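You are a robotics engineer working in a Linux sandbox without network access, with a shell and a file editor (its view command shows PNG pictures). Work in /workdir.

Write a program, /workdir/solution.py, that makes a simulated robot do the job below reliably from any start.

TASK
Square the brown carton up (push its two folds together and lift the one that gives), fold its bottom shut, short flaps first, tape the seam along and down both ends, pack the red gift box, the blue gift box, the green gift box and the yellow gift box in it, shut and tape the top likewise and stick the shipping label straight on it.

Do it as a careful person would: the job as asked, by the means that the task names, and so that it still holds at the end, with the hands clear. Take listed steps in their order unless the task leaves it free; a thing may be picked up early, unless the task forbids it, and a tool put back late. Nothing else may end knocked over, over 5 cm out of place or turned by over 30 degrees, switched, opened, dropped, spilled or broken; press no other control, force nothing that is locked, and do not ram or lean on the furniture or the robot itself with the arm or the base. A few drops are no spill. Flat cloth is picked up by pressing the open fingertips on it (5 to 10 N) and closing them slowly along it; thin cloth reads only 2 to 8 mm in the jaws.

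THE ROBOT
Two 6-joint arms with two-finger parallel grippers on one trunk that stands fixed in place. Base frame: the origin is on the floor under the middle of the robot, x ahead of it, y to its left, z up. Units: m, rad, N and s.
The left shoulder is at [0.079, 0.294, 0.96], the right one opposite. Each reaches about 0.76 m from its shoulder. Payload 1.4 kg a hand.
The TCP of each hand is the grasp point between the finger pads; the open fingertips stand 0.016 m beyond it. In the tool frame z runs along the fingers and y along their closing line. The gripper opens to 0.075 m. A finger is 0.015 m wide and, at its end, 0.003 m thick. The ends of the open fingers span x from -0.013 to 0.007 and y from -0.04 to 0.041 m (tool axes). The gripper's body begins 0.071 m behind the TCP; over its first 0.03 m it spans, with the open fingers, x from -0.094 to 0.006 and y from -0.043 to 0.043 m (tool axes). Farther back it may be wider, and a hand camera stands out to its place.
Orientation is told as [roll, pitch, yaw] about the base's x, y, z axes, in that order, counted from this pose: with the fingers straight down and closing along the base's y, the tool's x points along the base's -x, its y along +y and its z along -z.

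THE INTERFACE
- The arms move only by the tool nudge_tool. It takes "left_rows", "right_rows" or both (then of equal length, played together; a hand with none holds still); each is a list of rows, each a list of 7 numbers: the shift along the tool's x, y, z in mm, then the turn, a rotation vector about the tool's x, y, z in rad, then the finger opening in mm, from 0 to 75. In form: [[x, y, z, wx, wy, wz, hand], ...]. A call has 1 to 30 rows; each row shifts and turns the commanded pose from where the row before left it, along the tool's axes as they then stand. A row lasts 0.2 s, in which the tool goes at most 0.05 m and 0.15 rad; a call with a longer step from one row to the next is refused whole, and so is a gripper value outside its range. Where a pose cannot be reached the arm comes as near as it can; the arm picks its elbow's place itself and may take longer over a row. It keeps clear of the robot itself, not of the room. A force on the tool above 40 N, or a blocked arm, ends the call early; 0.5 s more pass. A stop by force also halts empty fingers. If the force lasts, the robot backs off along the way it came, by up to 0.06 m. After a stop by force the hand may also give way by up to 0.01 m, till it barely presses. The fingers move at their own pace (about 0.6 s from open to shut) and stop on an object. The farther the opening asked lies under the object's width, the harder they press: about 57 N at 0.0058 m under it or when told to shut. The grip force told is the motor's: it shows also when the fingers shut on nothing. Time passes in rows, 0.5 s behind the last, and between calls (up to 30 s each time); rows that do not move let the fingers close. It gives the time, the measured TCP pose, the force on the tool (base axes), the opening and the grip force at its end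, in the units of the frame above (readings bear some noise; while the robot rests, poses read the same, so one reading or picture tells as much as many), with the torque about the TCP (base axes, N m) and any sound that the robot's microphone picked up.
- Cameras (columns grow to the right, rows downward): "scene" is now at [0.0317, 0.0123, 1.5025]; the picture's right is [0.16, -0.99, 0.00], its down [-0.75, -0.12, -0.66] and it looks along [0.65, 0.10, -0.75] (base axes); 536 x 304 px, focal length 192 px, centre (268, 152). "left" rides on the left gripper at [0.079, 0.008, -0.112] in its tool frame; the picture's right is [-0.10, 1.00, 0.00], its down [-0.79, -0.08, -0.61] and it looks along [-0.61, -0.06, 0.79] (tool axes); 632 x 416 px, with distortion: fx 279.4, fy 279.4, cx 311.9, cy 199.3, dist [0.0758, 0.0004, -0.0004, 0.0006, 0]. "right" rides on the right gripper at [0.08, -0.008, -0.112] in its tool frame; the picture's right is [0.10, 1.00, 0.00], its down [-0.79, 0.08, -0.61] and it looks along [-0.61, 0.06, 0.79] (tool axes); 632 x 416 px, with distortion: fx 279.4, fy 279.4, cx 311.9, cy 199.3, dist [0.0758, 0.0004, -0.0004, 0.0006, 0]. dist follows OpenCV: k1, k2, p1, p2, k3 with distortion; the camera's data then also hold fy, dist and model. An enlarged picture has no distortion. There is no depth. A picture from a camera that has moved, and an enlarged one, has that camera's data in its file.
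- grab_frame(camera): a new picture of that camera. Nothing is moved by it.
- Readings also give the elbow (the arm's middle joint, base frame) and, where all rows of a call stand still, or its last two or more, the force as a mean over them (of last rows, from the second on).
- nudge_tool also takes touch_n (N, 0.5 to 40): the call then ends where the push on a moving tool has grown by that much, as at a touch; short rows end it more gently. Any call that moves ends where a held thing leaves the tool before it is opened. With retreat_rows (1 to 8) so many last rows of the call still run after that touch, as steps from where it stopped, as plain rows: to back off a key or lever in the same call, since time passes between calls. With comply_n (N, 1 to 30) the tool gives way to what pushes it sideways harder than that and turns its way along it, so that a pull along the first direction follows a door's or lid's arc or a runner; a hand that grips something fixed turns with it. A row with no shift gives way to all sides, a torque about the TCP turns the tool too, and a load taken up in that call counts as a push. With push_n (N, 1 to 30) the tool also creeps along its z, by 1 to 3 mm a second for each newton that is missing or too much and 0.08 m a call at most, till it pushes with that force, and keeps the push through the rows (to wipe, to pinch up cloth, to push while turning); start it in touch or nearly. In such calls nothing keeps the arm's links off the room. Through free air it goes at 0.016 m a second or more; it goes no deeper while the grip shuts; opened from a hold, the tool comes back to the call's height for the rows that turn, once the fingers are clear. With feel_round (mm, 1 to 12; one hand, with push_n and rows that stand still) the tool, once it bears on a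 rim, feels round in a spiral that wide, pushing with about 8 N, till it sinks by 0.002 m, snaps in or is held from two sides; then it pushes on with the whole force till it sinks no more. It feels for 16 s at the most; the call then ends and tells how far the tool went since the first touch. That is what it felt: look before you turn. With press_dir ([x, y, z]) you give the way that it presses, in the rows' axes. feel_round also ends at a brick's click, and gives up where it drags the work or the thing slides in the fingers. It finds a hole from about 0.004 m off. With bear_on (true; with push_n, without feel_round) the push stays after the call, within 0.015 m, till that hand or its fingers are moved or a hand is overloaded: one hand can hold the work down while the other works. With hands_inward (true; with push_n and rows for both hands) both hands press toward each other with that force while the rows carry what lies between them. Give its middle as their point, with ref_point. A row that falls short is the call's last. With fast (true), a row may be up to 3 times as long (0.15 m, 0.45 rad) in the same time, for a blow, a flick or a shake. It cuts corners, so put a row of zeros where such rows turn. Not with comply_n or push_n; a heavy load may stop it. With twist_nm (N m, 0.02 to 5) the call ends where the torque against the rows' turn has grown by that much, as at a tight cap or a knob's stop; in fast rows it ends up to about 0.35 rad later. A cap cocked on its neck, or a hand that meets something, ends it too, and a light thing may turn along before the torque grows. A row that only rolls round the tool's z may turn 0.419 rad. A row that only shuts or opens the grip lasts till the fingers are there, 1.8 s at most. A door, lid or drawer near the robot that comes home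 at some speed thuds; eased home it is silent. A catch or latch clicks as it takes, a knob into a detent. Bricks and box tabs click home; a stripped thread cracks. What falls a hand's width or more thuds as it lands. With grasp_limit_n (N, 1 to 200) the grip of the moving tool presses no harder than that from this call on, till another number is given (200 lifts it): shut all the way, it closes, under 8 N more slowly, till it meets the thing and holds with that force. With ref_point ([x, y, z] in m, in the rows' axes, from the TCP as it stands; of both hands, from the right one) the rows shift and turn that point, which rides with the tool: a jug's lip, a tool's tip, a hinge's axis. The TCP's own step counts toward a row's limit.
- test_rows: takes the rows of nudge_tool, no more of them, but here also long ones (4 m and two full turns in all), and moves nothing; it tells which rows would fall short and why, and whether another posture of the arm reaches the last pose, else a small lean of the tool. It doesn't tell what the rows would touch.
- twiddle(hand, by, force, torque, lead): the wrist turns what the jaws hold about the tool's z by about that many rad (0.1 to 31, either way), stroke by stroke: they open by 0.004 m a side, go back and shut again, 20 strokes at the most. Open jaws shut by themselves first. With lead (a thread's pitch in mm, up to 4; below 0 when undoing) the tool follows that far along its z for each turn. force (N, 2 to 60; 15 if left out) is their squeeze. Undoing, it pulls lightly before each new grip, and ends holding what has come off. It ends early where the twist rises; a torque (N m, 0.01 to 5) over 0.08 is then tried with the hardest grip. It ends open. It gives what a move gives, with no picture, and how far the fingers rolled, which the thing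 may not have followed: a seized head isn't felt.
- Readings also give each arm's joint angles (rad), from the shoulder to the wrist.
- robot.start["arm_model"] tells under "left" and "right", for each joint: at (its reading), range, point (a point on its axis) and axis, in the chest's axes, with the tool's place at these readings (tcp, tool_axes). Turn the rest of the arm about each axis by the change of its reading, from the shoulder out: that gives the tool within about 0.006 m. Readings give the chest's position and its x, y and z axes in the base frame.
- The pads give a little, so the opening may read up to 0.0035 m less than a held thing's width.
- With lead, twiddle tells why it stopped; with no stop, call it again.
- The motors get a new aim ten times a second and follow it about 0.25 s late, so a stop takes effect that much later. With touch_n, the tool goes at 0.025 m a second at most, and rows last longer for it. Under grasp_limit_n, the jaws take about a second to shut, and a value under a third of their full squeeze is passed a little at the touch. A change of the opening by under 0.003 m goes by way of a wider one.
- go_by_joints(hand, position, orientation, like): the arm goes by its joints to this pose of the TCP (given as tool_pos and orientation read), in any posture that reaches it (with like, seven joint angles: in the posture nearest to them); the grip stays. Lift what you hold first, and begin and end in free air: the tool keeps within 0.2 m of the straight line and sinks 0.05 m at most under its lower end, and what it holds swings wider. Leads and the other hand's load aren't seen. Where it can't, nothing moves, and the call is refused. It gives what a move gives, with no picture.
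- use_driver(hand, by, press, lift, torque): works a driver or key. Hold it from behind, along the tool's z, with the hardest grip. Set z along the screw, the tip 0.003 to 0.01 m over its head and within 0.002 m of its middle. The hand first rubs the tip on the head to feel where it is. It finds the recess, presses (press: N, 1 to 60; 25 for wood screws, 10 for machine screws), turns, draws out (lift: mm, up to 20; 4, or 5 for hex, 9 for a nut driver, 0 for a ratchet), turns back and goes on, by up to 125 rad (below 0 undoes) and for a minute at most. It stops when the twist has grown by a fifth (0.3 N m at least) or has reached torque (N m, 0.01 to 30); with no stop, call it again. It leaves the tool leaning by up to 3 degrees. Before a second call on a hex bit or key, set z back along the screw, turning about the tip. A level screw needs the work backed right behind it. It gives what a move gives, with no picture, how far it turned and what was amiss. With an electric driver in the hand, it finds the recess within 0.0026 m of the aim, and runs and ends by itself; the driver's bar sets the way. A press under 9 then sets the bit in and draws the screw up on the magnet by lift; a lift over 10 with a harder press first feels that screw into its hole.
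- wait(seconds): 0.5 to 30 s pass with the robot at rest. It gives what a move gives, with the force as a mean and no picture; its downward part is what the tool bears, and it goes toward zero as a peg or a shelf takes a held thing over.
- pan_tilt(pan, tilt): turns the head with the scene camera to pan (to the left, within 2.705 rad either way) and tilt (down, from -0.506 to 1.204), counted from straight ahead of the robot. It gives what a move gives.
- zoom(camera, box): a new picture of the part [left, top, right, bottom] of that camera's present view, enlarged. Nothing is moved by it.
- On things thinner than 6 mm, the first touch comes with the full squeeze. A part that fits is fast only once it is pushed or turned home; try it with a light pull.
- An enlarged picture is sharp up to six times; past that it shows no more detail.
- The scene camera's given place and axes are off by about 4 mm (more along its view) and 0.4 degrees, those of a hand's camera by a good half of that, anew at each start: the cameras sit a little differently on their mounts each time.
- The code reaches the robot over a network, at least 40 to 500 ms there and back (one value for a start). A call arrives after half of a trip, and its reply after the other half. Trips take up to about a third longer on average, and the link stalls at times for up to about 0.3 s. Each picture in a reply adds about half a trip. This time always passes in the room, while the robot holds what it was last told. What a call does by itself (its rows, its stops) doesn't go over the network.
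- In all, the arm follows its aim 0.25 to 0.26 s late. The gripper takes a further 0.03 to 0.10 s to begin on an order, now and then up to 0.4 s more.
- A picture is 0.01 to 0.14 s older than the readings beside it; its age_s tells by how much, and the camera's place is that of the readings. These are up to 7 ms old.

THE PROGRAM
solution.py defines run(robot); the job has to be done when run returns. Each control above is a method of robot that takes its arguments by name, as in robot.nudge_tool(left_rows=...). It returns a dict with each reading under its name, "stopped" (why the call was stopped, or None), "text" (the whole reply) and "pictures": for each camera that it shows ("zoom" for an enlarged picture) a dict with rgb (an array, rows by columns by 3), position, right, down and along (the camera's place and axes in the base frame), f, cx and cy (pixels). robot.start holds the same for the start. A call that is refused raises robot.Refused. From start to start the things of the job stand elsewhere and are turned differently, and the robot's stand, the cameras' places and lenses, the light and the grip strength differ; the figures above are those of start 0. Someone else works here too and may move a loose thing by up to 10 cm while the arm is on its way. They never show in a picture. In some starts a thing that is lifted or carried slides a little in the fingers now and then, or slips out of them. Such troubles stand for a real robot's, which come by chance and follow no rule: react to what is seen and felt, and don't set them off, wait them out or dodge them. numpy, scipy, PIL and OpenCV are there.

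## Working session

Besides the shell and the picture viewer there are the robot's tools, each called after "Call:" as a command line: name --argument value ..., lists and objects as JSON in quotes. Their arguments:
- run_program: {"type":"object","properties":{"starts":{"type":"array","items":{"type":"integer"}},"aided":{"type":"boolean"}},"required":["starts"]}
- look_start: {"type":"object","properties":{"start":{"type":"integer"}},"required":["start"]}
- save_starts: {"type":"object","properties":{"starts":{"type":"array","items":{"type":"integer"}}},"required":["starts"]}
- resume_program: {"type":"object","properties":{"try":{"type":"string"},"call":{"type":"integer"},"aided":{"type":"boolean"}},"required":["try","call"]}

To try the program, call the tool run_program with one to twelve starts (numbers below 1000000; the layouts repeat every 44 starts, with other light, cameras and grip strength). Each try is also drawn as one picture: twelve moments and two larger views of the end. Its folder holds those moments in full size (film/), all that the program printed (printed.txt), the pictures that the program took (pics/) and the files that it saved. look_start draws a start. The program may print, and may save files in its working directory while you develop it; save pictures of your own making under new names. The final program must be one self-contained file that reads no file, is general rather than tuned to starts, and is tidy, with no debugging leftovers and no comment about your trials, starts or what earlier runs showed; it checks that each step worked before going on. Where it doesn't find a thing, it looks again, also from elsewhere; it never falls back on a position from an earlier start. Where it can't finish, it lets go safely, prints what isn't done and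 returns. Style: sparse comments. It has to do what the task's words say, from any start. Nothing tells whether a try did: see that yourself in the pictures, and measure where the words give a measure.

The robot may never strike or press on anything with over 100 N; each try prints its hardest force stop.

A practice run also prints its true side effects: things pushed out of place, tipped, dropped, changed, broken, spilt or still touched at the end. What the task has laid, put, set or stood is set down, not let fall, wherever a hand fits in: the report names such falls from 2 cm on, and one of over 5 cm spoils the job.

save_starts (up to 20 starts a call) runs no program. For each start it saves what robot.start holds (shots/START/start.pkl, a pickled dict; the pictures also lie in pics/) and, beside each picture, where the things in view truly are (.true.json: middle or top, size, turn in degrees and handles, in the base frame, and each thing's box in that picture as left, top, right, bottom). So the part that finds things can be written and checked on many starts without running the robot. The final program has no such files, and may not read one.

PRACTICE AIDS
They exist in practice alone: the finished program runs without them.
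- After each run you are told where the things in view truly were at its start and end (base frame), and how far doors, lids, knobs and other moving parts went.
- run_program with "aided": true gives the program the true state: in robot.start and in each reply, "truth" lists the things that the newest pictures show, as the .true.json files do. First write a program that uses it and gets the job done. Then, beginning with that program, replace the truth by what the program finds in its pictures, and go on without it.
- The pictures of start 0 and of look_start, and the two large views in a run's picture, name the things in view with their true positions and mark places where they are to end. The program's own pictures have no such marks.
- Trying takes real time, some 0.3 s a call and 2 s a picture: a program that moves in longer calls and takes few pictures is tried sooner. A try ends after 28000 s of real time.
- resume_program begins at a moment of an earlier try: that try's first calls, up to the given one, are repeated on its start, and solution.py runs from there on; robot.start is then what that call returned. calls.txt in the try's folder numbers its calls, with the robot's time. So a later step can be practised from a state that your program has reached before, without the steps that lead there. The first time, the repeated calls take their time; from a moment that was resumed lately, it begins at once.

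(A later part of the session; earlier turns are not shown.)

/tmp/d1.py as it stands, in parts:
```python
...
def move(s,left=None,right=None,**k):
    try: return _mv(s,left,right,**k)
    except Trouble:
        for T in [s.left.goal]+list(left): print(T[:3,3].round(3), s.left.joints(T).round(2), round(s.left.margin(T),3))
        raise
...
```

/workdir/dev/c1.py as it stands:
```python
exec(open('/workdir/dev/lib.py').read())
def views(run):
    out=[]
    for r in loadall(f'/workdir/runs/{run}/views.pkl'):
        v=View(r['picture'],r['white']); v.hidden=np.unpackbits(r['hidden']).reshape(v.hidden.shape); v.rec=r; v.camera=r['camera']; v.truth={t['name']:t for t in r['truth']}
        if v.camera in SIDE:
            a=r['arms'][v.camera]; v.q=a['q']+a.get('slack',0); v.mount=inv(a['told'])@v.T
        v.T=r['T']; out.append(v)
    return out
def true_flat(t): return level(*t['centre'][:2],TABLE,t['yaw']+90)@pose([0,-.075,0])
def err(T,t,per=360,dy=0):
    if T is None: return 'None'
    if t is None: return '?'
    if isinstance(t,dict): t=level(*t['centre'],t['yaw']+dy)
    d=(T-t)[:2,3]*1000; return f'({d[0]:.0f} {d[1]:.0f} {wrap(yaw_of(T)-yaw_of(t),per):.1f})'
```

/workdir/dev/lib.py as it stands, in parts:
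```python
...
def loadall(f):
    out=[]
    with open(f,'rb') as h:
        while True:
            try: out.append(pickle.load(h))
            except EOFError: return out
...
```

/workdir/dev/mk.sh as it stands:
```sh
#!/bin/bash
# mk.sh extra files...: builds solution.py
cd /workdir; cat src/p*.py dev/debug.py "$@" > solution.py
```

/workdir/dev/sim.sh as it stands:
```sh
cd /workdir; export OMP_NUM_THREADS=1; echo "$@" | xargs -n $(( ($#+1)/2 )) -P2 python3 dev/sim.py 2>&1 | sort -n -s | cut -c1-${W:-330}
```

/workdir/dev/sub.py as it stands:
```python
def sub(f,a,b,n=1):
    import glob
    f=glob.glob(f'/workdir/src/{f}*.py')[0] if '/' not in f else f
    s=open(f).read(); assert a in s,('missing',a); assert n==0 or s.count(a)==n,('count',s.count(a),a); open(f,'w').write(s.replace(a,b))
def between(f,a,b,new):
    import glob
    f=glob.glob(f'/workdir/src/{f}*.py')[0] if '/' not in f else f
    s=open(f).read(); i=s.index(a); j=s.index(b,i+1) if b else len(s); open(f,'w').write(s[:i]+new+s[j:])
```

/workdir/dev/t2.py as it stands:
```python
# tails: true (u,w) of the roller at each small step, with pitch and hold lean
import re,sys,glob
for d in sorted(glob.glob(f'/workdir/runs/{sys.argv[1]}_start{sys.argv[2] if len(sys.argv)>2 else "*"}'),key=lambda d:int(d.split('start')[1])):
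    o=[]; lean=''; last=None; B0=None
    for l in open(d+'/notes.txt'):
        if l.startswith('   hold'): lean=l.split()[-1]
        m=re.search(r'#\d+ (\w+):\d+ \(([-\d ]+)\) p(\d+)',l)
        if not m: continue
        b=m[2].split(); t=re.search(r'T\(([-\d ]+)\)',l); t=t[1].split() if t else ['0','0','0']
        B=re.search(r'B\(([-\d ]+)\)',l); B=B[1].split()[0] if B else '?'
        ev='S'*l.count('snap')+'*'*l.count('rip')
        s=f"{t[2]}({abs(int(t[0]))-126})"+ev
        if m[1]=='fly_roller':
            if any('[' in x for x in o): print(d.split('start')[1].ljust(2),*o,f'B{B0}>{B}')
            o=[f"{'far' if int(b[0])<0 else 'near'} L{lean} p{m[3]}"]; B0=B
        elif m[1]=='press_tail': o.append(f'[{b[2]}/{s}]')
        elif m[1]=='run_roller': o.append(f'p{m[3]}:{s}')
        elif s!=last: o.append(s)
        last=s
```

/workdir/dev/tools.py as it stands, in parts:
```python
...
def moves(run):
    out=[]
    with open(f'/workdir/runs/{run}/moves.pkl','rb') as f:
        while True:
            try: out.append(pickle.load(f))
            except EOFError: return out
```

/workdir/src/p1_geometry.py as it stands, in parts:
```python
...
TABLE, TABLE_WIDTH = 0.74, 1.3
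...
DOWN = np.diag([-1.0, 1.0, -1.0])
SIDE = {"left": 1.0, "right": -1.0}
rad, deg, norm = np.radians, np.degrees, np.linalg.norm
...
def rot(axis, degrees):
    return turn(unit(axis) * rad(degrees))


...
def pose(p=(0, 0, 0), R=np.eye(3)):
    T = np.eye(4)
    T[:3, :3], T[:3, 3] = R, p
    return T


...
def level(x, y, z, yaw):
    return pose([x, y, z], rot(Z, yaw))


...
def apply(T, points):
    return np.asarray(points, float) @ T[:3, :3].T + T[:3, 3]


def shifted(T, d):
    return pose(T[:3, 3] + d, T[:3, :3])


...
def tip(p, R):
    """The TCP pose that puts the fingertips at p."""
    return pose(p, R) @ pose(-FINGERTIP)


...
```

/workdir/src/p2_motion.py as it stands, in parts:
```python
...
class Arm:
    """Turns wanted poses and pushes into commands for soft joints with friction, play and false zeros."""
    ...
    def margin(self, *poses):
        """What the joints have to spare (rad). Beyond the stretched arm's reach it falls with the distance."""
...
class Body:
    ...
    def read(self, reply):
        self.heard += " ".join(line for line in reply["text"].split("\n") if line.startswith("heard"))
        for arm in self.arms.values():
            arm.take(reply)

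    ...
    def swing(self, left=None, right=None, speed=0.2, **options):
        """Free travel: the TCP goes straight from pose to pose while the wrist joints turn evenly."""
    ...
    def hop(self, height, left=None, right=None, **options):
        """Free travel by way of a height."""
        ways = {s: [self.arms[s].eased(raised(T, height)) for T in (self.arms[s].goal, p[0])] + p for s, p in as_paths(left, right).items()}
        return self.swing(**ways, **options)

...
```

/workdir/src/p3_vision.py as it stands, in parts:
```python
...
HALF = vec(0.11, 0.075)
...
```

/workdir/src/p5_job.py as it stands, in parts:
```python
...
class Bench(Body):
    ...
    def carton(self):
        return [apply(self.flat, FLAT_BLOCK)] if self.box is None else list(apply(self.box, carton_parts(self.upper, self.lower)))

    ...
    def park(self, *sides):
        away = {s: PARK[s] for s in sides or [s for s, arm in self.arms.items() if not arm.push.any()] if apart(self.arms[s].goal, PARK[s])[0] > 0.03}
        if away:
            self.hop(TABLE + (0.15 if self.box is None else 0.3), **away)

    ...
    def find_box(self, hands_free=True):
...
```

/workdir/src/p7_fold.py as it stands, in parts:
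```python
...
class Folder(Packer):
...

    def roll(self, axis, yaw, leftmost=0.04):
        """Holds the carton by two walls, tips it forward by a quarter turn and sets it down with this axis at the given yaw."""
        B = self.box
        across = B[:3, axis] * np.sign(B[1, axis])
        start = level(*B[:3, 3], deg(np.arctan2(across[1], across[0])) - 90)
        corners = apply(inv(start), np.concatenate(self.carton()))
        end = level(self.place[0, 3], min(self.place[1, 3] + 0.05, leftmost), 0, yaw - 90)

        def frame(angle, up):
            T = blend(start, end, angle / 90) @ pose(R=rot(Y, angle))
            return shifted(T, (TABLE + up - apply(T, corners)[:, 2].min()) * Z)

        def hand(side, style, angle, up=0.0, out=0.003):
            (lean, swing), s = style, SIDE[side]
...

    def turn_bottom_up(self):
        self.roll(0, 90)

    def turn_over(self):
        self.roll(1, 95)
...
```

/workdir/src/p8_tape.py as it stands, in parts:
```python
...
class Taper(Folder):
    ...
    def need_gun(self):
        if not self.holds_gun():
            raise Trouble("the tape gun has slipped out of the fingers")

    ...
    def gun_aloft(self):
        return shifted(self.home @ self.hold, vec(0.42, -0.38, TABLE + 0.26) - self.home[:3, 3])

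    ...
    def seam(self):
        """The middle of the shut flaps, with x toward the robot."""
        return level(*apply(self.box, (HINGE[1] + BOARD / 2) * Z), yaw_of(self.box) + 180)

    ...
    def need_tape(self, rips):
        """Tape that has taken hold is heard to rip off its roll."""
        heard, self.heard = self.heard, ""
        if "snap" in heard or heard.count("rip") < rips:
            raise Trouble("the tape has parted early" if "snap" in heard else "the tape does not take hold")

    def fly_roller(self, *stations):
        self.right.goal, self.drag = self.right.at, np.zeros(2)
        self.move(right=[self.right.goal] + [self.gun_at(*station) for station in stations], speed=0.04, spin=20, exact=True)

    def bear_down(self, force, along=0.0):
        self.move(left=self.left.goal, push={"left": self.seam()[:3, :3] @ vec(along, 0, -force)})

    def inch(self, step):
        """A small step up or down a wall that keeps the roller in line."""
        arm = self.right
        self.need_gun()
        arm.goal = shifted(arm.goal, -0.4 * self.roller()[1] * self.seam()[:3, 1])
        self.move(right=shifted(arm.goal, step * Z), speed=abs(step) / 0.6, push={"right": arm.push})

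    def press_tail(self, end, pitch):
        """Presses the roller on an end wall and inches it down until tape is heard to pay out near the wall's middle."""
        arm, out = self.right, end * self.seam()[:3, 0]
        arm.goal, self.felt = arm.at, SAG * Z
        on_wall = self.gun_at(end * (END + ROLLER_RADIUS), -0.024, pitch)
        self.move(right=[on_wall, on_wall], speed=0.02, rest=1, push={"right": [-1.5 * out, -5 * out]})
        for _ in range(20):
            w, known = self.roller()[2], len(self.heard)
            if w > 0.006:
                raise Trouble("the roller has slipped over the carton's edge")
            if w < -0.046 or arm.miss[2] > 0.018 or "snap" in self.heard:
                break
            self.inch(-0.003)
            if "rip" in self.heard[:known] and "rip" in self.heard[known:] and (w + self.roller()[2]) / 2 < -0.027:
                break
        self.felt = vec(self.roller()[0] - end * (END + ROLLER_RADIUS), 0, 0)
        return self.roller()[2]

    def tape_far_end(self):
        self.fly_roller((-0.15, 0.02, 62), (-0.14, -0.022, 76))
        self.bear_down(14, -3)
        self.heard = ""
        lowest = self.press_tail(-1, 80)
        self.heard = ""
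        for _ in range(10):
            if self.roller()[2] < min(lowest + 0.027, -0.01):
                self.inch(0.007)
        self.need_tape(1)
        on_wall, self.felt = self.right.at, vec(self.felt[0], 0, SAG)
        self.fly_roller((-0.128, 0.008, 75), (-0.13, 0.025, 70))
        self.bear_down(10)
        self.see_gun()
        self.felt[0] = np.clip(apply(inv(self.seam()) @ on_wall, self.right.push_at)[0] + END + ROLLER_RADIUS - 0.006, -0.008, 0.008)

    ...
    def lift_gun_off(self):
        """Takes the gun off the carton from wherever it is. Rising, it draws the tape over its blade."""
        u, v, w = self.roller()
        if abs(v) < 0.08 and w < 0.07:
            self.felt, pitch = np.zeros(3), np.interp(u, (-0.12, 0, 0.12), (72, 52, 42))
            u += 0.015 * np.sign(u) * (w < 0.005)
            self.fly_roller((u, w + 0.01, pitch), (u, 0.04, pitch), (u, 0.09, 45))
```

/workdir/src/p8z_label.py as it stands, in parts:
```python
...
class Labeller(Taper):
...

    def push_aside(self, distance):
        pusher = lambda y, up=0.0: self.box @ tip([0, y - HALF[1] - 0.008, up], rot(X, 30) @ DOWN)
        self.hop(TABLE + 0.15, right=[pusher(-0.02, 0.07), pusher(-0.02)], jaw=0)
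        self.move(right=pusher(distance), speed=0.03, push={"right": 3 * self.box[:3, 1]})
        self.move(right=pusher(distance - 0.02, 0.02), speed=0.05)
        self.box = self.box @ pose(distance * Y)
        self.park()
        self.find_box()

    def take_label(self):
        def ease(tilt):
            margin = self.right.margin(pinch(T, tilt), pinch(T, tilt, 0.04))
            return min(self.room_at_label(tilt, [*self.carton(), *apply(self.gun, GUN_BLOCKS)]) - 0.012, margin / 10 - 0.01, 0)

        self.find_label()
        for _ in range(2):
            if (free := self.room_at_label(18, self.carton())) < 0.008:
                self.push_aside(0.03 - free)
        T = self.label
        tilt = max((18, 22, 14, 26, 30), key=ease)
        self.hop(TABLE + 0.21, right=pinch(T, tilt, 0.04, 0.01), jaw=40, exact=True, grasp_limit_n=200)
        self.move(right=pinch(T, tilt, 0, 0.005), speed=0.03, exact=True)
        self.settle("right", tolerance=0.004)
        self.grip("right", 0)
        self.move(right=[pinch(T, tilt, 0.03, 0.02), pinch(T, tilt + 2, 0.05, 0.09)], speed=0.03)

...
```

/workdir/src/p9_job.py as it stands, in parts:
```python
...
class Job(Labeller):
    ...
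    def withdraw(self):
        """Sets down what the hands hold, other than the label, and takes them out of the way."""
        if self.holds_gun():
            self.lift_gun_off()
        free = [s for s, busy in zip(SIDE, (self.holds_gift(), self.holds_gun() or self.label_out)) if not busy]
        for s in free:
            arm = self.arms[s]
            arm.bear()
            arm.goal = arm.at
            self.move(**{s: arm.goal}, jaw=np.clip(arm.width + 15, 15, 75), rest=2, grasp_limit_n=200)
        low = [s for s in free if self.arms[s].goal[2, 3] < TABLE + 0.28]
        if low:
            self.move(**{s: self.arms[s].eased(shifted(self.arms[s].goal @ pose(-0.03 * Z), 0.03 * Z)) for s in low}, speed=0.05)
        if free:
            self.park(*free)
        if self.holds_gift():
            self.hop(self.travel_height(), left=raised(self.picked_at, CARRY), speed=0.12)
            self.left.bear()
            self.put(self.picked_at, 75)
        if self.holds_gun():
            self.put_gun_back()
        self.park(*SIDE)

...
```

```bash
cd /workdir; cat > dev/b.sh <<'E'
# lines where the true box moves by more than 4 mm or 3 deg
python3 - "$@" <<'P'
import sys,re
for run in sys.argv[1:]:
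    last=None; print(run)
    for l in open(f'/workdir/runs/{run}/notes.txt'):
        if l.startswith(('FAILED',)) or l.startswith('==') and ('tape' in l or 'long' in l): print(l.strip()[:110])
        m=re.search(r' B\((\S+) (\S+) (\S+)\) y(\S+)',l)
        if m and l.startswith(' #'):
            b=[float(x) for x in m.groups()]
            if last and (max(abs(b[0]-last[0]),abs(b[1]-last[1]))>4 or abs(b[3]-last[3])>3) and not re.search('roll:|turn_box|overbend|raise_fold|bring_flat',l): print('   ',' '.join(l.split()[:2]),last,'->',b)
            last=b
P
E
bash dev/b.sh 053_start16 054_start12 054_start6 054_start14
```

```text
053_start16
    #18 calibrate:957 [433.0, 42.0, 717.0, 75.0] -> [443.0, 43.0, 732.0, -6.0]
    #20 calibrate:957 [443.0, 43.0, 732.0, -6.0] -> [433.0, 42.0, 717.0, 75.0]
    #28 calibrate:957 [433.0, 42.0, 717.0, 75.0] -> [443.0, 43.0, 732.0, -6.0]
    #30 calibrate:957 [443.0, 43.0, 732.0, -6.0] -> [433.0, 42.0, 717.0, 75.0]
    #36 calibrate:957 [433.0, 42.0, 717.0, 75.0] -> [440.0, 42.0, 740.0, -12.0]
    #38 calibrate:957 [440.0, 42.0, 740.0, -12.0] -> [442.0, 37.0, 732.0, -23.0]
    #40 calibrate:957 [442.0, 37.0, 732.0, -23.0] -> [448.0, 42.0, 733.0, -6.0]
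    #73 pick:1027 [445.0, 43.0, 730.0, -4.0] -> [450.0, 38.0, 735.0, -14.0]
    #75 pick:1034 [450.0, 38.0, 735.0, -14.0] -> [442.0, 37.0, 732.0, -23.0]
    #81 shift:1062 [442.0, 37.0, 732.0, -23.0] -> [367.0, 60.0, 807.0, -29.0]
    #88 pick:1027 [367.0, 60.0, 807.0, -29.0] -> [442.0, 36.0, 738.0, -37.0]
    #90 pick:1034 [442.0, 36.0, 738.0, -37.0] -> [451.0, 37.0, 740.0, -18.0]
    #96 shift:1062 [451.0, 37.0, 740.0, -18.0] -> [443.0, 39.0, 733.0, -16.0]
    #103 pick:1027 [443.0, 39.0, 733.0, -16.0] -> [447.0, 48.0, 721.0, -4.0]
    #111 shift:1062 [447.0, 48.0, 721.0, -4.0] -> [447.0, 39.0, 744.0, -13.0]
    #120 pick:1034 [450.0, 38.0, 735.0, -14.0] -> [445.0, 35.0, 726.0, -22.0]
    #127 put:1048 [445.0, 35.0, 726.0, -22.0] -> [438.0, 59.0, 701.0, 76.0]
    #197 crease_short_flaps:1331 [395.0, 36.0, 861.0, 91.0] -> [401.0, 32.0, 861.0, 93.0]
== 6 fold the bottom's long flaps @215 419s
== 7 tape the bottom @241 490s
    #262 press_tail:1574 [405.0, -5.0, 861.0, 16.0] -> [387.0, -7.0, 861.0, 15.0]
FAILED tape the bottom Trouble('the tape does not take hold') tape_seam:1642 tape_far_end:1596 need_tape:1553
    #293 fold_long_flap:1358 [367.0, -10.0, 861.0, 15.0] -> [368.0, -21.0, 861.0, 14.0]
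    #294 fold_long_flap:1360 [368.0, -21.0, 861.0, 14.0] -> [368.0, -16.0, 861.0, 14.0]
    #327 press_tail:1574 [369.0, -17.0, 861.0, 14.0] -> [344.0, -20.0, 861.0, 13.0]
FAILED tape the bottom Trouble('the tape does not take hold') tape_seam:1642 tape_far_end:1596 need_tape:1553
    #359 fold_long_flap:1358 [338.0, -22.0, 861.0, 13.0] -> [339.0, -32.0, 861.0, 12.0]
    #360 fold_long_flap:1360 [339.0, -32.0, 861.0, 12.0] -> [340.0, -26.0, 861.0, 12.0]
    #393 press_tail:1574 [341.0, -26.0, 861.0, 12.0] -> [315.0, -29.0, 861.0, 10.0]
FAILED tape the bottom Trouble('the tape does not take hold') tape_seam:1642 tape_far_end:1596 need_tape:1553
054_start12
    #33 calibrate:957 [431.0, -38.0, 717.0, 36.0] -> [434.0, -47.0, 732.0, 117.0]
    #35 calibrate:957 [434.0, -47.0, 732.0, 117.0] -> [433.0, -56.0, 726.0, 106.0]
    #37 calibrate:957 [433.0, -56.0, 726.0, 106.0] -> [439.0, -49.0, 746.0, -54.0]
    #39 calibrate:957 [439.0, -49.0, 746.0, -54.0] -> [434.0, -47.0, 732.0, 117.0]
    #41 calibrate:957 [434.0, -47.0, 732.0, 117.0] -> [431.0, -38.0, 717.0, 36.0]
    #43 calibrate:957 [431.0, -38.0, 717.0, 36.0] -> [436.0, -35.0, 725.0, 34.0]
    #69 pick:1027 [436.0, -35.0, 725.0, 34.0] -> [427.0, -38.0, 722.0, 34.0]
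    #83 pick:1027 [427.0, -38.0, 722.0, 34.0] -> [420.0, -58.0, 702.0, 105.0]
    #85 pick:1034 [420.0, -58.0, 702.0, 105.0] -> [432.0, -40.0, 710.0, 36.0]
    #106 shift:1062 [431.0, -38.0, 717.0, 36.0] -> [405.0, -3.0, 803.0, -54.0]
    #165 crease_short_flaps:1331 [423.0, -22.0, 861.0, 90.0] -> [428.0, -23.0, 861.0, 90.0]
== 6 fold the bottom's long flaps @183 367s
== 7 tape the bottom @209 439s
FAILED tape the bottom Trouble('the right hand cannot reach its work') tape_seam:1642 tape_far_end:1595 inch:1
    #240 withdraw:1771 [389.0, -12.0, 861.0, 16.0] -> [379.0, -5.0, 861.0, 13.0]
    #256 fold_long_flap:1358 [379.0, -5.0, 861.0, 13.0] -> [380.0, -13.0, 861.0, 12.0]
    #257 fold_long_flap:1360 [380.0, -13.0, 861.0, 12.0] -> [381.0, -8.0, 861.0, 12.0]
FAILED tape the bottom Trouble('the right hand cannot reach its work') tape_seam:1642 tape_far_end:1595 inch:1
    #303 withdraw:1771 [381.0, -10.0, 861.0, 12.0] -> [373.0, -4.0, 861.0, 10.0]
    #319 fold_long_flap:1358 [372.0, -4.0, 861.0, 10.0] -> [374.0, -12.0, 863.0, 9.0]
    #320 fold_long_flap:1360 [374.0, -12.0, 863.0, 9.0] -> [373.0, -4.0, 861.0, 8.0]
FAILED tape the bottom Trouble('the right hand cannot reach its work') tape_seam:1644 tape_near_end:1621 fly_r
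054_start6
    #8 calibrate:957 [503.0, -120.0, 717.0, -6.0] -> [499.0, -129.0, 732.0, 75.0]
    #10 calibrate:957 [499.0, -129.0, 732.0, 75.0] -> [503.0, -120.0, 717.0, -6.0]
    #12 calibrate:957 [503.0, -120.0, 717.0, -6.0] -> [499.0, -129.0, 732.0, 75.0]
    #16 calibrate:957 [499.0, -129.0, 732.0, 75.0] -> [503.0, -120.0, 717.0, -6.0]
    #30 calibrate:957 [503.0, -120.0, 717.0, -6.0] -> [499.0, -129.0, 732.0, 75.0]
    #32 calibrate:957 [499.0, -129.0, 732.0, 75.0] -> [502.0, -130.0, 738.0, 81.0]
    #34 calibrate:957 [502.0, -130.0, 738.0, 81.0] -> [499.0, -129.0, 732.0, 75.0]
    #38 calibrate:957 [499.0, -129.0, 732.0, 75.0] -> [503.0, -120.0, 717.0, -6.0]
    #42 calibrate:957 [503.0, -120.0, 717.0, -6.0] -> [502.0, -130.0, 738.0, 81.0]
    #67 pick:1027 [502.0, -130.0, 738.0, 81.0] -> [508.0, -76.0, 803.0, 84.0]
    #69 pick:1034 [508.0, -76.0, 803.0, 84.0] -> [507.0, -86.0, 802.0, 84.0]
    #82 pull:1087 [507.0, -86.0, 802.0, 84.0] -> [500.0, -119.0, 714.0, -9.0]
    #95 shift:1062 [503.0, -120.0, 717.0, -6.0] -> [520.0, -87.0, 802.0, 99.0]
== 6 fold the bottom's long flaps @165 379s
    #181 fold_long_flap:1360 [384.0, -14.0, 862.0, 16.0] -> [389.0, -29.0, 863.0, 16.0]
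    #182 crease_long_flap:1370 [389.0, -29.0, 863.0, 16.0] -> [390.0, -36.0, 861.0, 16.0]
    #184 fold_long_flaps:1409 [390.0, -36.0, 861.0, 16.0] -> [392.0, -51.0, 861.0, 16.0]
    #193 fold_long_flaps:1414 [392.0, -52.0, 861.0, 16.0] -> [394.0, -67.0, 861.0, 9.0]
== 7 tape the bottom @196 466s
FAILED tape the bottom Trouble('the right hand cannot reach its work') tape_seam:1637 take_gun:1464 move:377
    #211 withdraw:1771 [395.0, -66.0, 861.0, 9.0] -> [388.0, -63.0, 861.0, 6.0]
    #226 fold_long_flap:1358 [388.0, -62.0, 861.0, 6.0] -> [387.0, -72.0, 861.0, 4.0]
    #227 fold_long_flap:1360 [387.0, -72.0, 861.0, 4.0] -> [388.0, -67.0, 861.0, 4.0]
== 8 put the tape gun back after the bottom @316 726s
    #372 stow:1118 [407.0, 50.0, 787.0, 90.0] -> [408.0, 43.0, 788.0, 90.0]
    #374 stow:1124 [408.0, 41.0, 788.0, 90.0] -> [413.0, 42.0, 788.0, 90.0]
    #394 stow:1119 [415.0, 42.0, 788.0, 88.0] -> [408.0, 38.0, 788.0, 88.0]
    #395 stow:1124 [408.0, 38.0, 788.0, 88.0] -> [402.0, 38.0, 788.0, 89.0]
    #416 stow:1124 [402.0, 34.0, 787.0, 89.0] -> [408.0, 33.0, 787.0, 90.0]
== 17 fold the top's long flaps @466 1103s
== 18 tape the top @492 1181s
FAILED tape the top Trouble('the right hand cannot reach its work') tape_seam:1637 take_gun:1464 move:377
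== 19 put the tape gun back after the top @610 1436s
054_start14
    #32 calibrate:957 [334.0, -72.0, 717.0, -23.0] -> [328.0, -85.0, 746.0, 52.0]
    #34 calibrate:957 [328.0, -85.0, 746.0, 52.0] -> [334.0, -72.0, 717.0, -23.0]
    #36 calibrate:957 [334.0, -72.0, 717.0, -23.0] -> [328.0, -80.0, 732.0, 58.0]
    #38 calibrate:957 [328.0, -80.0, 732.0, 58.0] -> [334.0, -72.0, 717.0, -23.0]
    #42 calibrate:957 [334.0, -72.0, 717.0, -23.0] -> [323.0, -98.0, 775.0, -23.0]
    #68 pick:1027 [323.0, -98.0, 775.0, -23.0] -> [351.0, -32.0, 803.0, 66.0]
    #70 pick:1034 [351.0, -32.0, 803.0, 66.0] -> [347.0, -41.0, 802.0, 66.0]
    #83 pick:1027 [347.0, -41.0, 802.0, 66.0] -> [325.0, -88.0, 735.0, 62.0]
    #161 crease_short_flaps:1331 [422.0, -20.0, 861.0, 87.0] -> [427.0, -18.0, 861.0, 85.0]
== 6 fold the bottom's long flaps @179 403s
== 7 tape the bottom @205 482s
FAILED tape the bottom Trouble('the right hand cannot reach its work') tape_seam:1642 tape_far_end:1595 inch:1
    #250 fold_long_flap:1358 [387.0, -9.0, 861.0, 16.0] -> [389.0, -16.0, 864.0, 16.0]
    #251 fold_long_flap:1360 [389.0, -16.0, 864.0, 16.0] -> [387.0, -8.0, 861.0, 15.0]
    #261 hold_shut:1390 [386.0, -5.0, 861.0, 15.0] -> [388.0, -10.0, 861.0, 15.0]
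FAILED tape the bottom Trouble('the right hand cannot reach its work') tape_seam:1642 tape_far_end:1595 inch:1
    #309 fold_long_flap:1358 [387.0, -10.0, 861.0, 15.0] -> [389.0, -16.0, 865.0, 15.0]
    #310 fold_long_flap:1360 [389.0, -16.0, 865.0, 15.0] -> [388.0, -11.0, 861.0, 14.0]
== 8 put the tape gun back after the bottom @396 907s
    #453 stow:1119 [385.0, 52.0, 788.0, 92.0] -> [396.0, 45.0, 788.0, 88.0]
    #475 stow:1124 [392.0, 46.0, 788.0, 89.0] -> [385.0, 45.0, 788.0, 90.0]
== 17 fold the top's long flaps @545 1282s
== 18 tape the top @571 1361s
FAILED tape the top Trouble('the tape has parted early') tape_seam:1642 tape_far_end:1596 need_tape:1553
FAILED tape the top Trouble('the right hand cannot reach its work') tape_seam:1642 tape_far_end:1595 inch:1567
== 19 put the tape gun back after the top @782 1822s
```

```bash
cd /workdir; cat dev/st.py; cat > /tmp/k.py <<'E'
exec(open('/workdir/dev/st.py').read())
for run in ('054_start12','054_start14','054_start6','054_start19'):
    M=loadall(f'/workdir/runs/{run}/moves.pkl'); done=0
    for m,n in zip(M,M[1:]):
        a=m['arms']['right']; b=n['arms']['right']
        if m['by'].startswith('inch') and n['by'].startswith('inch') and b['goal'][2,3]>a['goal'][2,3] and a['goal'][0,3]>.4 and m['call']>done:
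            done=m['call']+12
            arm=Arm.__new__(Arm); arm.__dict__.update(a); S=rot(Z,197); P=apply(arm.goal,arm.push_at)
            print(run,m['call'],P.round(3),[[round(arm.margin(pose(P+.007*k*Z,rot(S[:,1],t*k))@pose(-P)@arm.goal),2) for k in range(0,9,2)] for t in (0,1,1.5)])
E
python3 /tmp/k.py | sed 's/np.float64//g'; python3 dev/t2.py 054 | cut -c1-420
```

```text
exec(open('/workdir/dev/c1.py').read())
import glob
class _U(pickle.Unpickler):
    def persistent_load(s,n): return globals().get(n)
def state(run,step):
    for f in glob.glob(f'/workdir/runs/{run}/state_*.pkl'):
        k,c,j=_U(open(f,'rb')).load()
        if k==step: return j
054_start12 232 [0.506 0.025 0.866] [[(0.28), (0.19), (0.06), (-0.17), (-0.18)], [(0.28), (0.3), (0.31), (0.31), (0.31)], [(0.28), (0.31), (0.31), (0.31), (0.31)]]
054_start12 295 [0.501 0.013 0.875] [[(0.22), (0.17), (0.01), (-0.18), (-0.19)], [(0.22), (0.22), (0.22), (0.22), (0.22)], [(0.22), (0.22), (0.22), (0.22), (0.22)]]
054_start12 357 [0.495 0.009 0.866] [[(0.13), (0.13), (0.13), (0.13), (0.13)], [(0.13), (0.13), (0.13), (0.13), (0.13)], [(0.13), (0.13), (0.13), (0.13), (0.12)]]
054_start14 226 [0.503 0.03  0.875] [[(0.25), (0.19), (0.05), (-0.17), (-0.18)], [(0.25), (0.25), (0.25), (0.25), (0.25)], [(0.25), (0.25), (0.25), (0.25), (0.25)]]
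054_start14 286 [0.506 0.021 0.872] [[(0.23), (0.12), (-0.07), (-0.18), (-0.19)], [(0.23), (0.23), (0.23), (0.23), (0.23)], [(0.23), (0.23), (0.23), (0.23), (0.23)]]
054_start14 346 [0.507 0.017 0.869] [[(0.2), (0.2), (0.14), (-0.03), (-0.18)], [(0.2), (0.2), (0.2), (0.2), (0.2)], [(0.2), (0.2), (0.19), (0.19), (0.19)]]
054_start14 597 [0.52  0.05  0.787] [[(0.22), (0.22), (0.22), (0.17), (0.07)], [(0.22), (0.22), (0.22), (0.22), (0.22)], [(0.22), (0.22), (0.22), (0.22), (0.22)]]
054_start14 666 [0.523 0.041 0.781] [[(0.22), (0.2), (0.13), (0.02), (-0.18)], [(0.22), (0.22), (0.22), (0.22), (0.22)], [(0.22), (0.22), (0.22), (0.22), (0.22)]]
054_start14 731 [0.523 0.041 0.79 ] [[(0.25), (0.25), (0.19), (0.1), (-0.04)], [(0.25), (0.25), (0.25), (0.25), (0.25)], [(0.25), (0.25), (0.25), (0.25), (0.25)]]
054_start6 268 [ 0.516 -0.05   0.875] [[(0.2), (0.2), (0.2), (0.2), (0.12)], [(0.2), (0.2), (0.2), (0.2), (0.2)], [(0.2), (0.2), (0.2), (0.2), (0.19)]]
054_start6 561 [0.524 0.049 0.799] [[(0.27), (0.27), (0.21), (0.12), (-0.02)], [(0.27), (0.27), (0.27), (0.27), (0.27)], [(0.27), (0.27), (0.27), (0.27), (0.27)]]
054_start19 191 [0.506 0.023 0.866] [[(0.3), (0.28), (0.17), (0.01), (-0.17)], [(0.3), (0.3), (0.3), (0.3), (0.3)], [(0.3), (0.3), (0.3), (0.3), (0.3)]]
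6  far L24 p77 [-25/-31(0)*] -30(-2) -36(0) -38(-2) -43(-2)* -43(-2) -40(-1) -31(0)* -21(-2) -15(-1)* B388>387
6  near L26 p39 [-23/-29(2)*] -31(2) -30(2) -31(1) -34(1) -38(2) -41(1)* p42:-41(1) p46:-40(2)S B388>389
6  far L27 p73 [-26/-33(1)*] -34(-2) -36(-1) -38(0) -39(-2) -41(0)* -38(0)* -32(-2) -27(0) -24(0) -16(0)* B406>406
6  near L27 p41 [-21/-29(2)*] -29(1) -31(2) -34(0) -37(0) -38(2) -40(1)* p44:-39(1)* p46:-37(0) p50:-37(3)S B406>406
12 far L20 p73 [-17/-16(-2)*] -27(-3)* -27(-3) -27(-1) -30(-1) -33(-3) -36(-3) -39(-3) -41(-1)* -39(-1)* -35(-1) -29(-1) -24(-2) B389>389
12 far L21 p77 [-28/-33(-1)*] -33(0) -33(-2) -35(-2) -36(-2) -42(-1)* -39(-1) -32(-2)* -27(-2) -19(-2) B381>381
12 far L22 p77 [-24/-20(-2)*] -22(-1) -23(-1) -31(-1) -33(-1) -35(-1) -37(-1) -39(-1)* -39(-1) -30(-1)* -21(-1) -19(0)* -11(0) B373>373
14 far L22 p77 [-27/-29(-2)*] -29(-2) -31(0) -34(-1) -39(-2) -41(-2)* -36(-1)* -29(-1) -21(0) -15(-2)* B387>387
14 far L22 p75 [-19/-19(-2)*] -22(-1)* -22(-1) -34(-3) -40(0)* -35(0)* -29(-3) -22(-2) B388>388
14 far L20 p76 [-24/-24(-1)*] -26(-1) -29(-1) -32(-1) -34(-1) -37(-1) -39(-1) -42(-1)* -37(-2)* -31(-2) -25(-1) -19(0) -14(-1)* B389>389
14 near L21 p40 [-18/-24(1)*] -25(2) -26(0) -29(0) -32(0) -35(0) -39(0) -41(0)* p42:-41(0) p45:-39(1)* p50:-38(2)S B390>390
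14 far L21 p74 [-26/-24(-2)] -25(-1) -27(0) -28(1) -32(0) -34(1) -38(-1) -52(0)S** -43(-1)S* -36(0)* -33(-1) -29(-1) -27(-1) -19(1)* B408>407
14 far L21 p73 [-22/-22(1)*] -22(1) -21(-1) -25(-1) -27(1) -29(-1) -30(-1) -32(-1) -38(-1) -39(-1)* -39(-1) -36(-1)* -23(0) -30(0) -28(-1) B408>408
14 far L20 p75 [-27/-28(0)*] -30(-2) -30(-1) -30(0) -32(0) -33(-1) -35(-1) -37(-1) -45(0)* -36(-1)* -36(-1) -33(0) -23(-1) -23(0) -20(0) -17(0)* B409>408
14 near L21 p43 [-15/-17(1)*] -24(2)* -27(1) -29(0) -32(1) -34(-1) -39(1) -41(1)* p45:-44(1) p48:-44(3)S B409>409
19 far L21 p74 [-24/-24(-4)*] -23(-4) -26(-3) -29(0) -31(-2) -35(-3) -38(-2) -45(0)* -39(-3)* -34(-1) -27(-1) -19(-3)* -12(-1) B390>390
19 near L20 p40 [-18/-19(0)*] -21(2) -21(1)* -21(1) -23(0) -26(1) -29(1) -32(1) -35(1) -38(1) -40(1) -42(0)* p42:-39(3)* p45:-37(1) p50:-36(3)S B392>393
```

```bash
cd /workdir; cat > /tmp/e.py <<'E'
exec(open('/workdir/dev/sub.py').read())
between('p8_','''    def inch(self, step):''','''    def press_tail''','''    def inch(self, step, flatten=0.0):
        """A small step up or down a wall that keeps the roller in line."""
        arm, across = self.right, self.seam()[:3, 1]
        self.need_gun()
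        arm.goal = shifted(arm.goal, -0.4 * self.roller()[1] * across)
        roller = apply(arm.goal, arm.push_at)
        self.move(right=pose(roller + step * Z, rot(across, flatten)) @ pose(-roller) @ arm.goal, speed=abs(step) / 0.6, push={"right": arm.push})

''')
sub('p8_','''        self.fly_roller((-0.15, 0.02, 62), (-0.14, -0.022, 76))
        self.bear_down(14, -3)
        self.heard = ""
''','''        self.heard = ""
        self.fly_roller((-0.15, 0.02, 62), (-0.142, -0.022, 76))
        self.bear_down(13, -3)
''')
sub('p8_','''                self.inch(0.007)
        self.need_tape(1)
''','''                self.inch(0.007, 1)
        self.heard = self.heard.split("snap")[-1]
        self.need_tape(1)
''')
between('p8z','''    def push_aside(self''','''    def take_label''','')
sub('p8z','self.push_aside(0.03 - free)','self.push_box("right", 1, 0.03 - free)')
sub('p7','''    def roll(self, axis, yaw, leftmost=0.04):
        """Holds the carton by two walls, tips it forward by a quarter turn and sets it down with this axis at the given yaw."""
        B = self.box
        across = B[:3, axis] * np.sign(B[1, axis])
        start = level(*B[:3, 3], deg(np.arctan2(across[1], across[0])) - 90)
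''','''    def facing(self, axis):
        """A level frame in the carton's middle whose y runs leftward along this axis of the carton."""
        x, y, _ = self.box[:3, axis] * np.sign(self.box[1, axis])
        return level(*self.box[:3, 3], deg(np.arctan2(y, x)) - 90)

    def push_box(self, side, axis, distance):
        s, frame = SIDE[side], self.facing(axis)
        pusher = lambda d, up=0.0: frame @ tip([0, s * (HALF[axis] + 0.008 - d), TABLE + 0.035 - frame[2, 3] + up], rot(X, -30 * s) @ DOWN)
        self.hop(TABLE + 0.17, **{side: [pusher(-0.025, 0.08), pusher(-0.025)]}, jaw=0)
        self.move(**{side: pusher(distance)}, speed=0.03, push={side: -2 * s * frame[:3, 1]})
        self.move(**{side: pusher(distance - 0.03, 0.02)}, speed=0.05)
        self.box = shifted(self.box, -s * distance * frame[:3, 1])
        self.park()
        self.find_box()

    def roll(self, axis, yaw, leftmost=0.04):
        """Holds the carton by two walls, tips it forward by a quarter turn and sets it down with this axis at the given yaw."""
        B, start = self.box, self.facing(axis)
''')
sub('p7','''    def turn_bottom_up(self):
''','''    def turn_bottom_up(self):
        if self.box[1, 3] > 0.095:
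            self.push_box("left", 0, self.box[1, 3] - 0.06)
''')
sub('p9','''            self.lift_gun_off()
''','''            self.lift_gun_off()
            self.swing(right=self.gun_aloft() if self.right.goal[2, 3] > TABLE + 0.16 else self.right.goal, speed=0.15)
''')
E
python3 /tmp/e.py; W=700 bash dev/sim.sh 11 16 7 2
```

```text
2 [ 0.42 -0.  ] bgr []rbgy 1030s 384c cpu9  take_label:25/rfeeder-7 take_label:28/rfeeder3
7 [0.42 0.01] ybr []rbgy 1045s 394c cpu9  take_label:25/rfeeder-8 take_label:28/rfeeder2
11 [0.37 0.08] gbry []rbgy 1125s 422c cpu11  roll:133/lmargin14 inch:150/Gfit-1 push_box:94/rfeeder-13 take_label:25/rfeeder-8 take_label:28/rfeeder2
16 [0.39 0.09] ybrg []rbgy 1119s 427c cpu10  park:31/wall-116 raise_fold:48/rgun2 roll:140/rgun0 take_label:25/rfeeder-7 take_label:28/rfeeder3
```

```bash
cd /workdir; sed -i 's/TABLE + 0.035 - frame\[2, 3\]/TABLE + 0.045 - frame[2, 3]/; s/\[pusher(-0.025, 0.08), pusher(-0.025)\]/[pusher(-0.02, 0.07), pusher(-0.02)]/' src/p7_fold.py; sed -n 94p src/p7_fold.py; W=700 bash dev/sim.sh 11; grep -n "FEEDER =" src/*.py; grep -n "push_aside" runs/05*/notes.txt | cut -c1-200 | head
```

```text
        self.hop(TABLE + 0.17, **{side: [pusher(-0.02, 0.07), pusher(-0.02)]}, jaw=0)
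11 [0.37 0.08] gbry []rbgy 1124s 422c cpu11  roll:133/lmargin14 inch:150/Gfit-1 push_box:94/rfeeder-3 take_label:25/rfeeder-8 take_label:28/rfeeder2
src/p3_vision.py:171:FEEDER = block((-0.057, -0.06, -0.075), (0.085, 0.06, 0))
```

```bash
cd /workdir; cat dev/x7.py; bash dev/mk.sh dev/x7.py; python3 -c "import ast;ast.parse(open('solution.py').read())"; df -h /workdir | tail -1
```

```text
def after(job): pass
/dev/vda        252G  7.2G   74G   9% /
```

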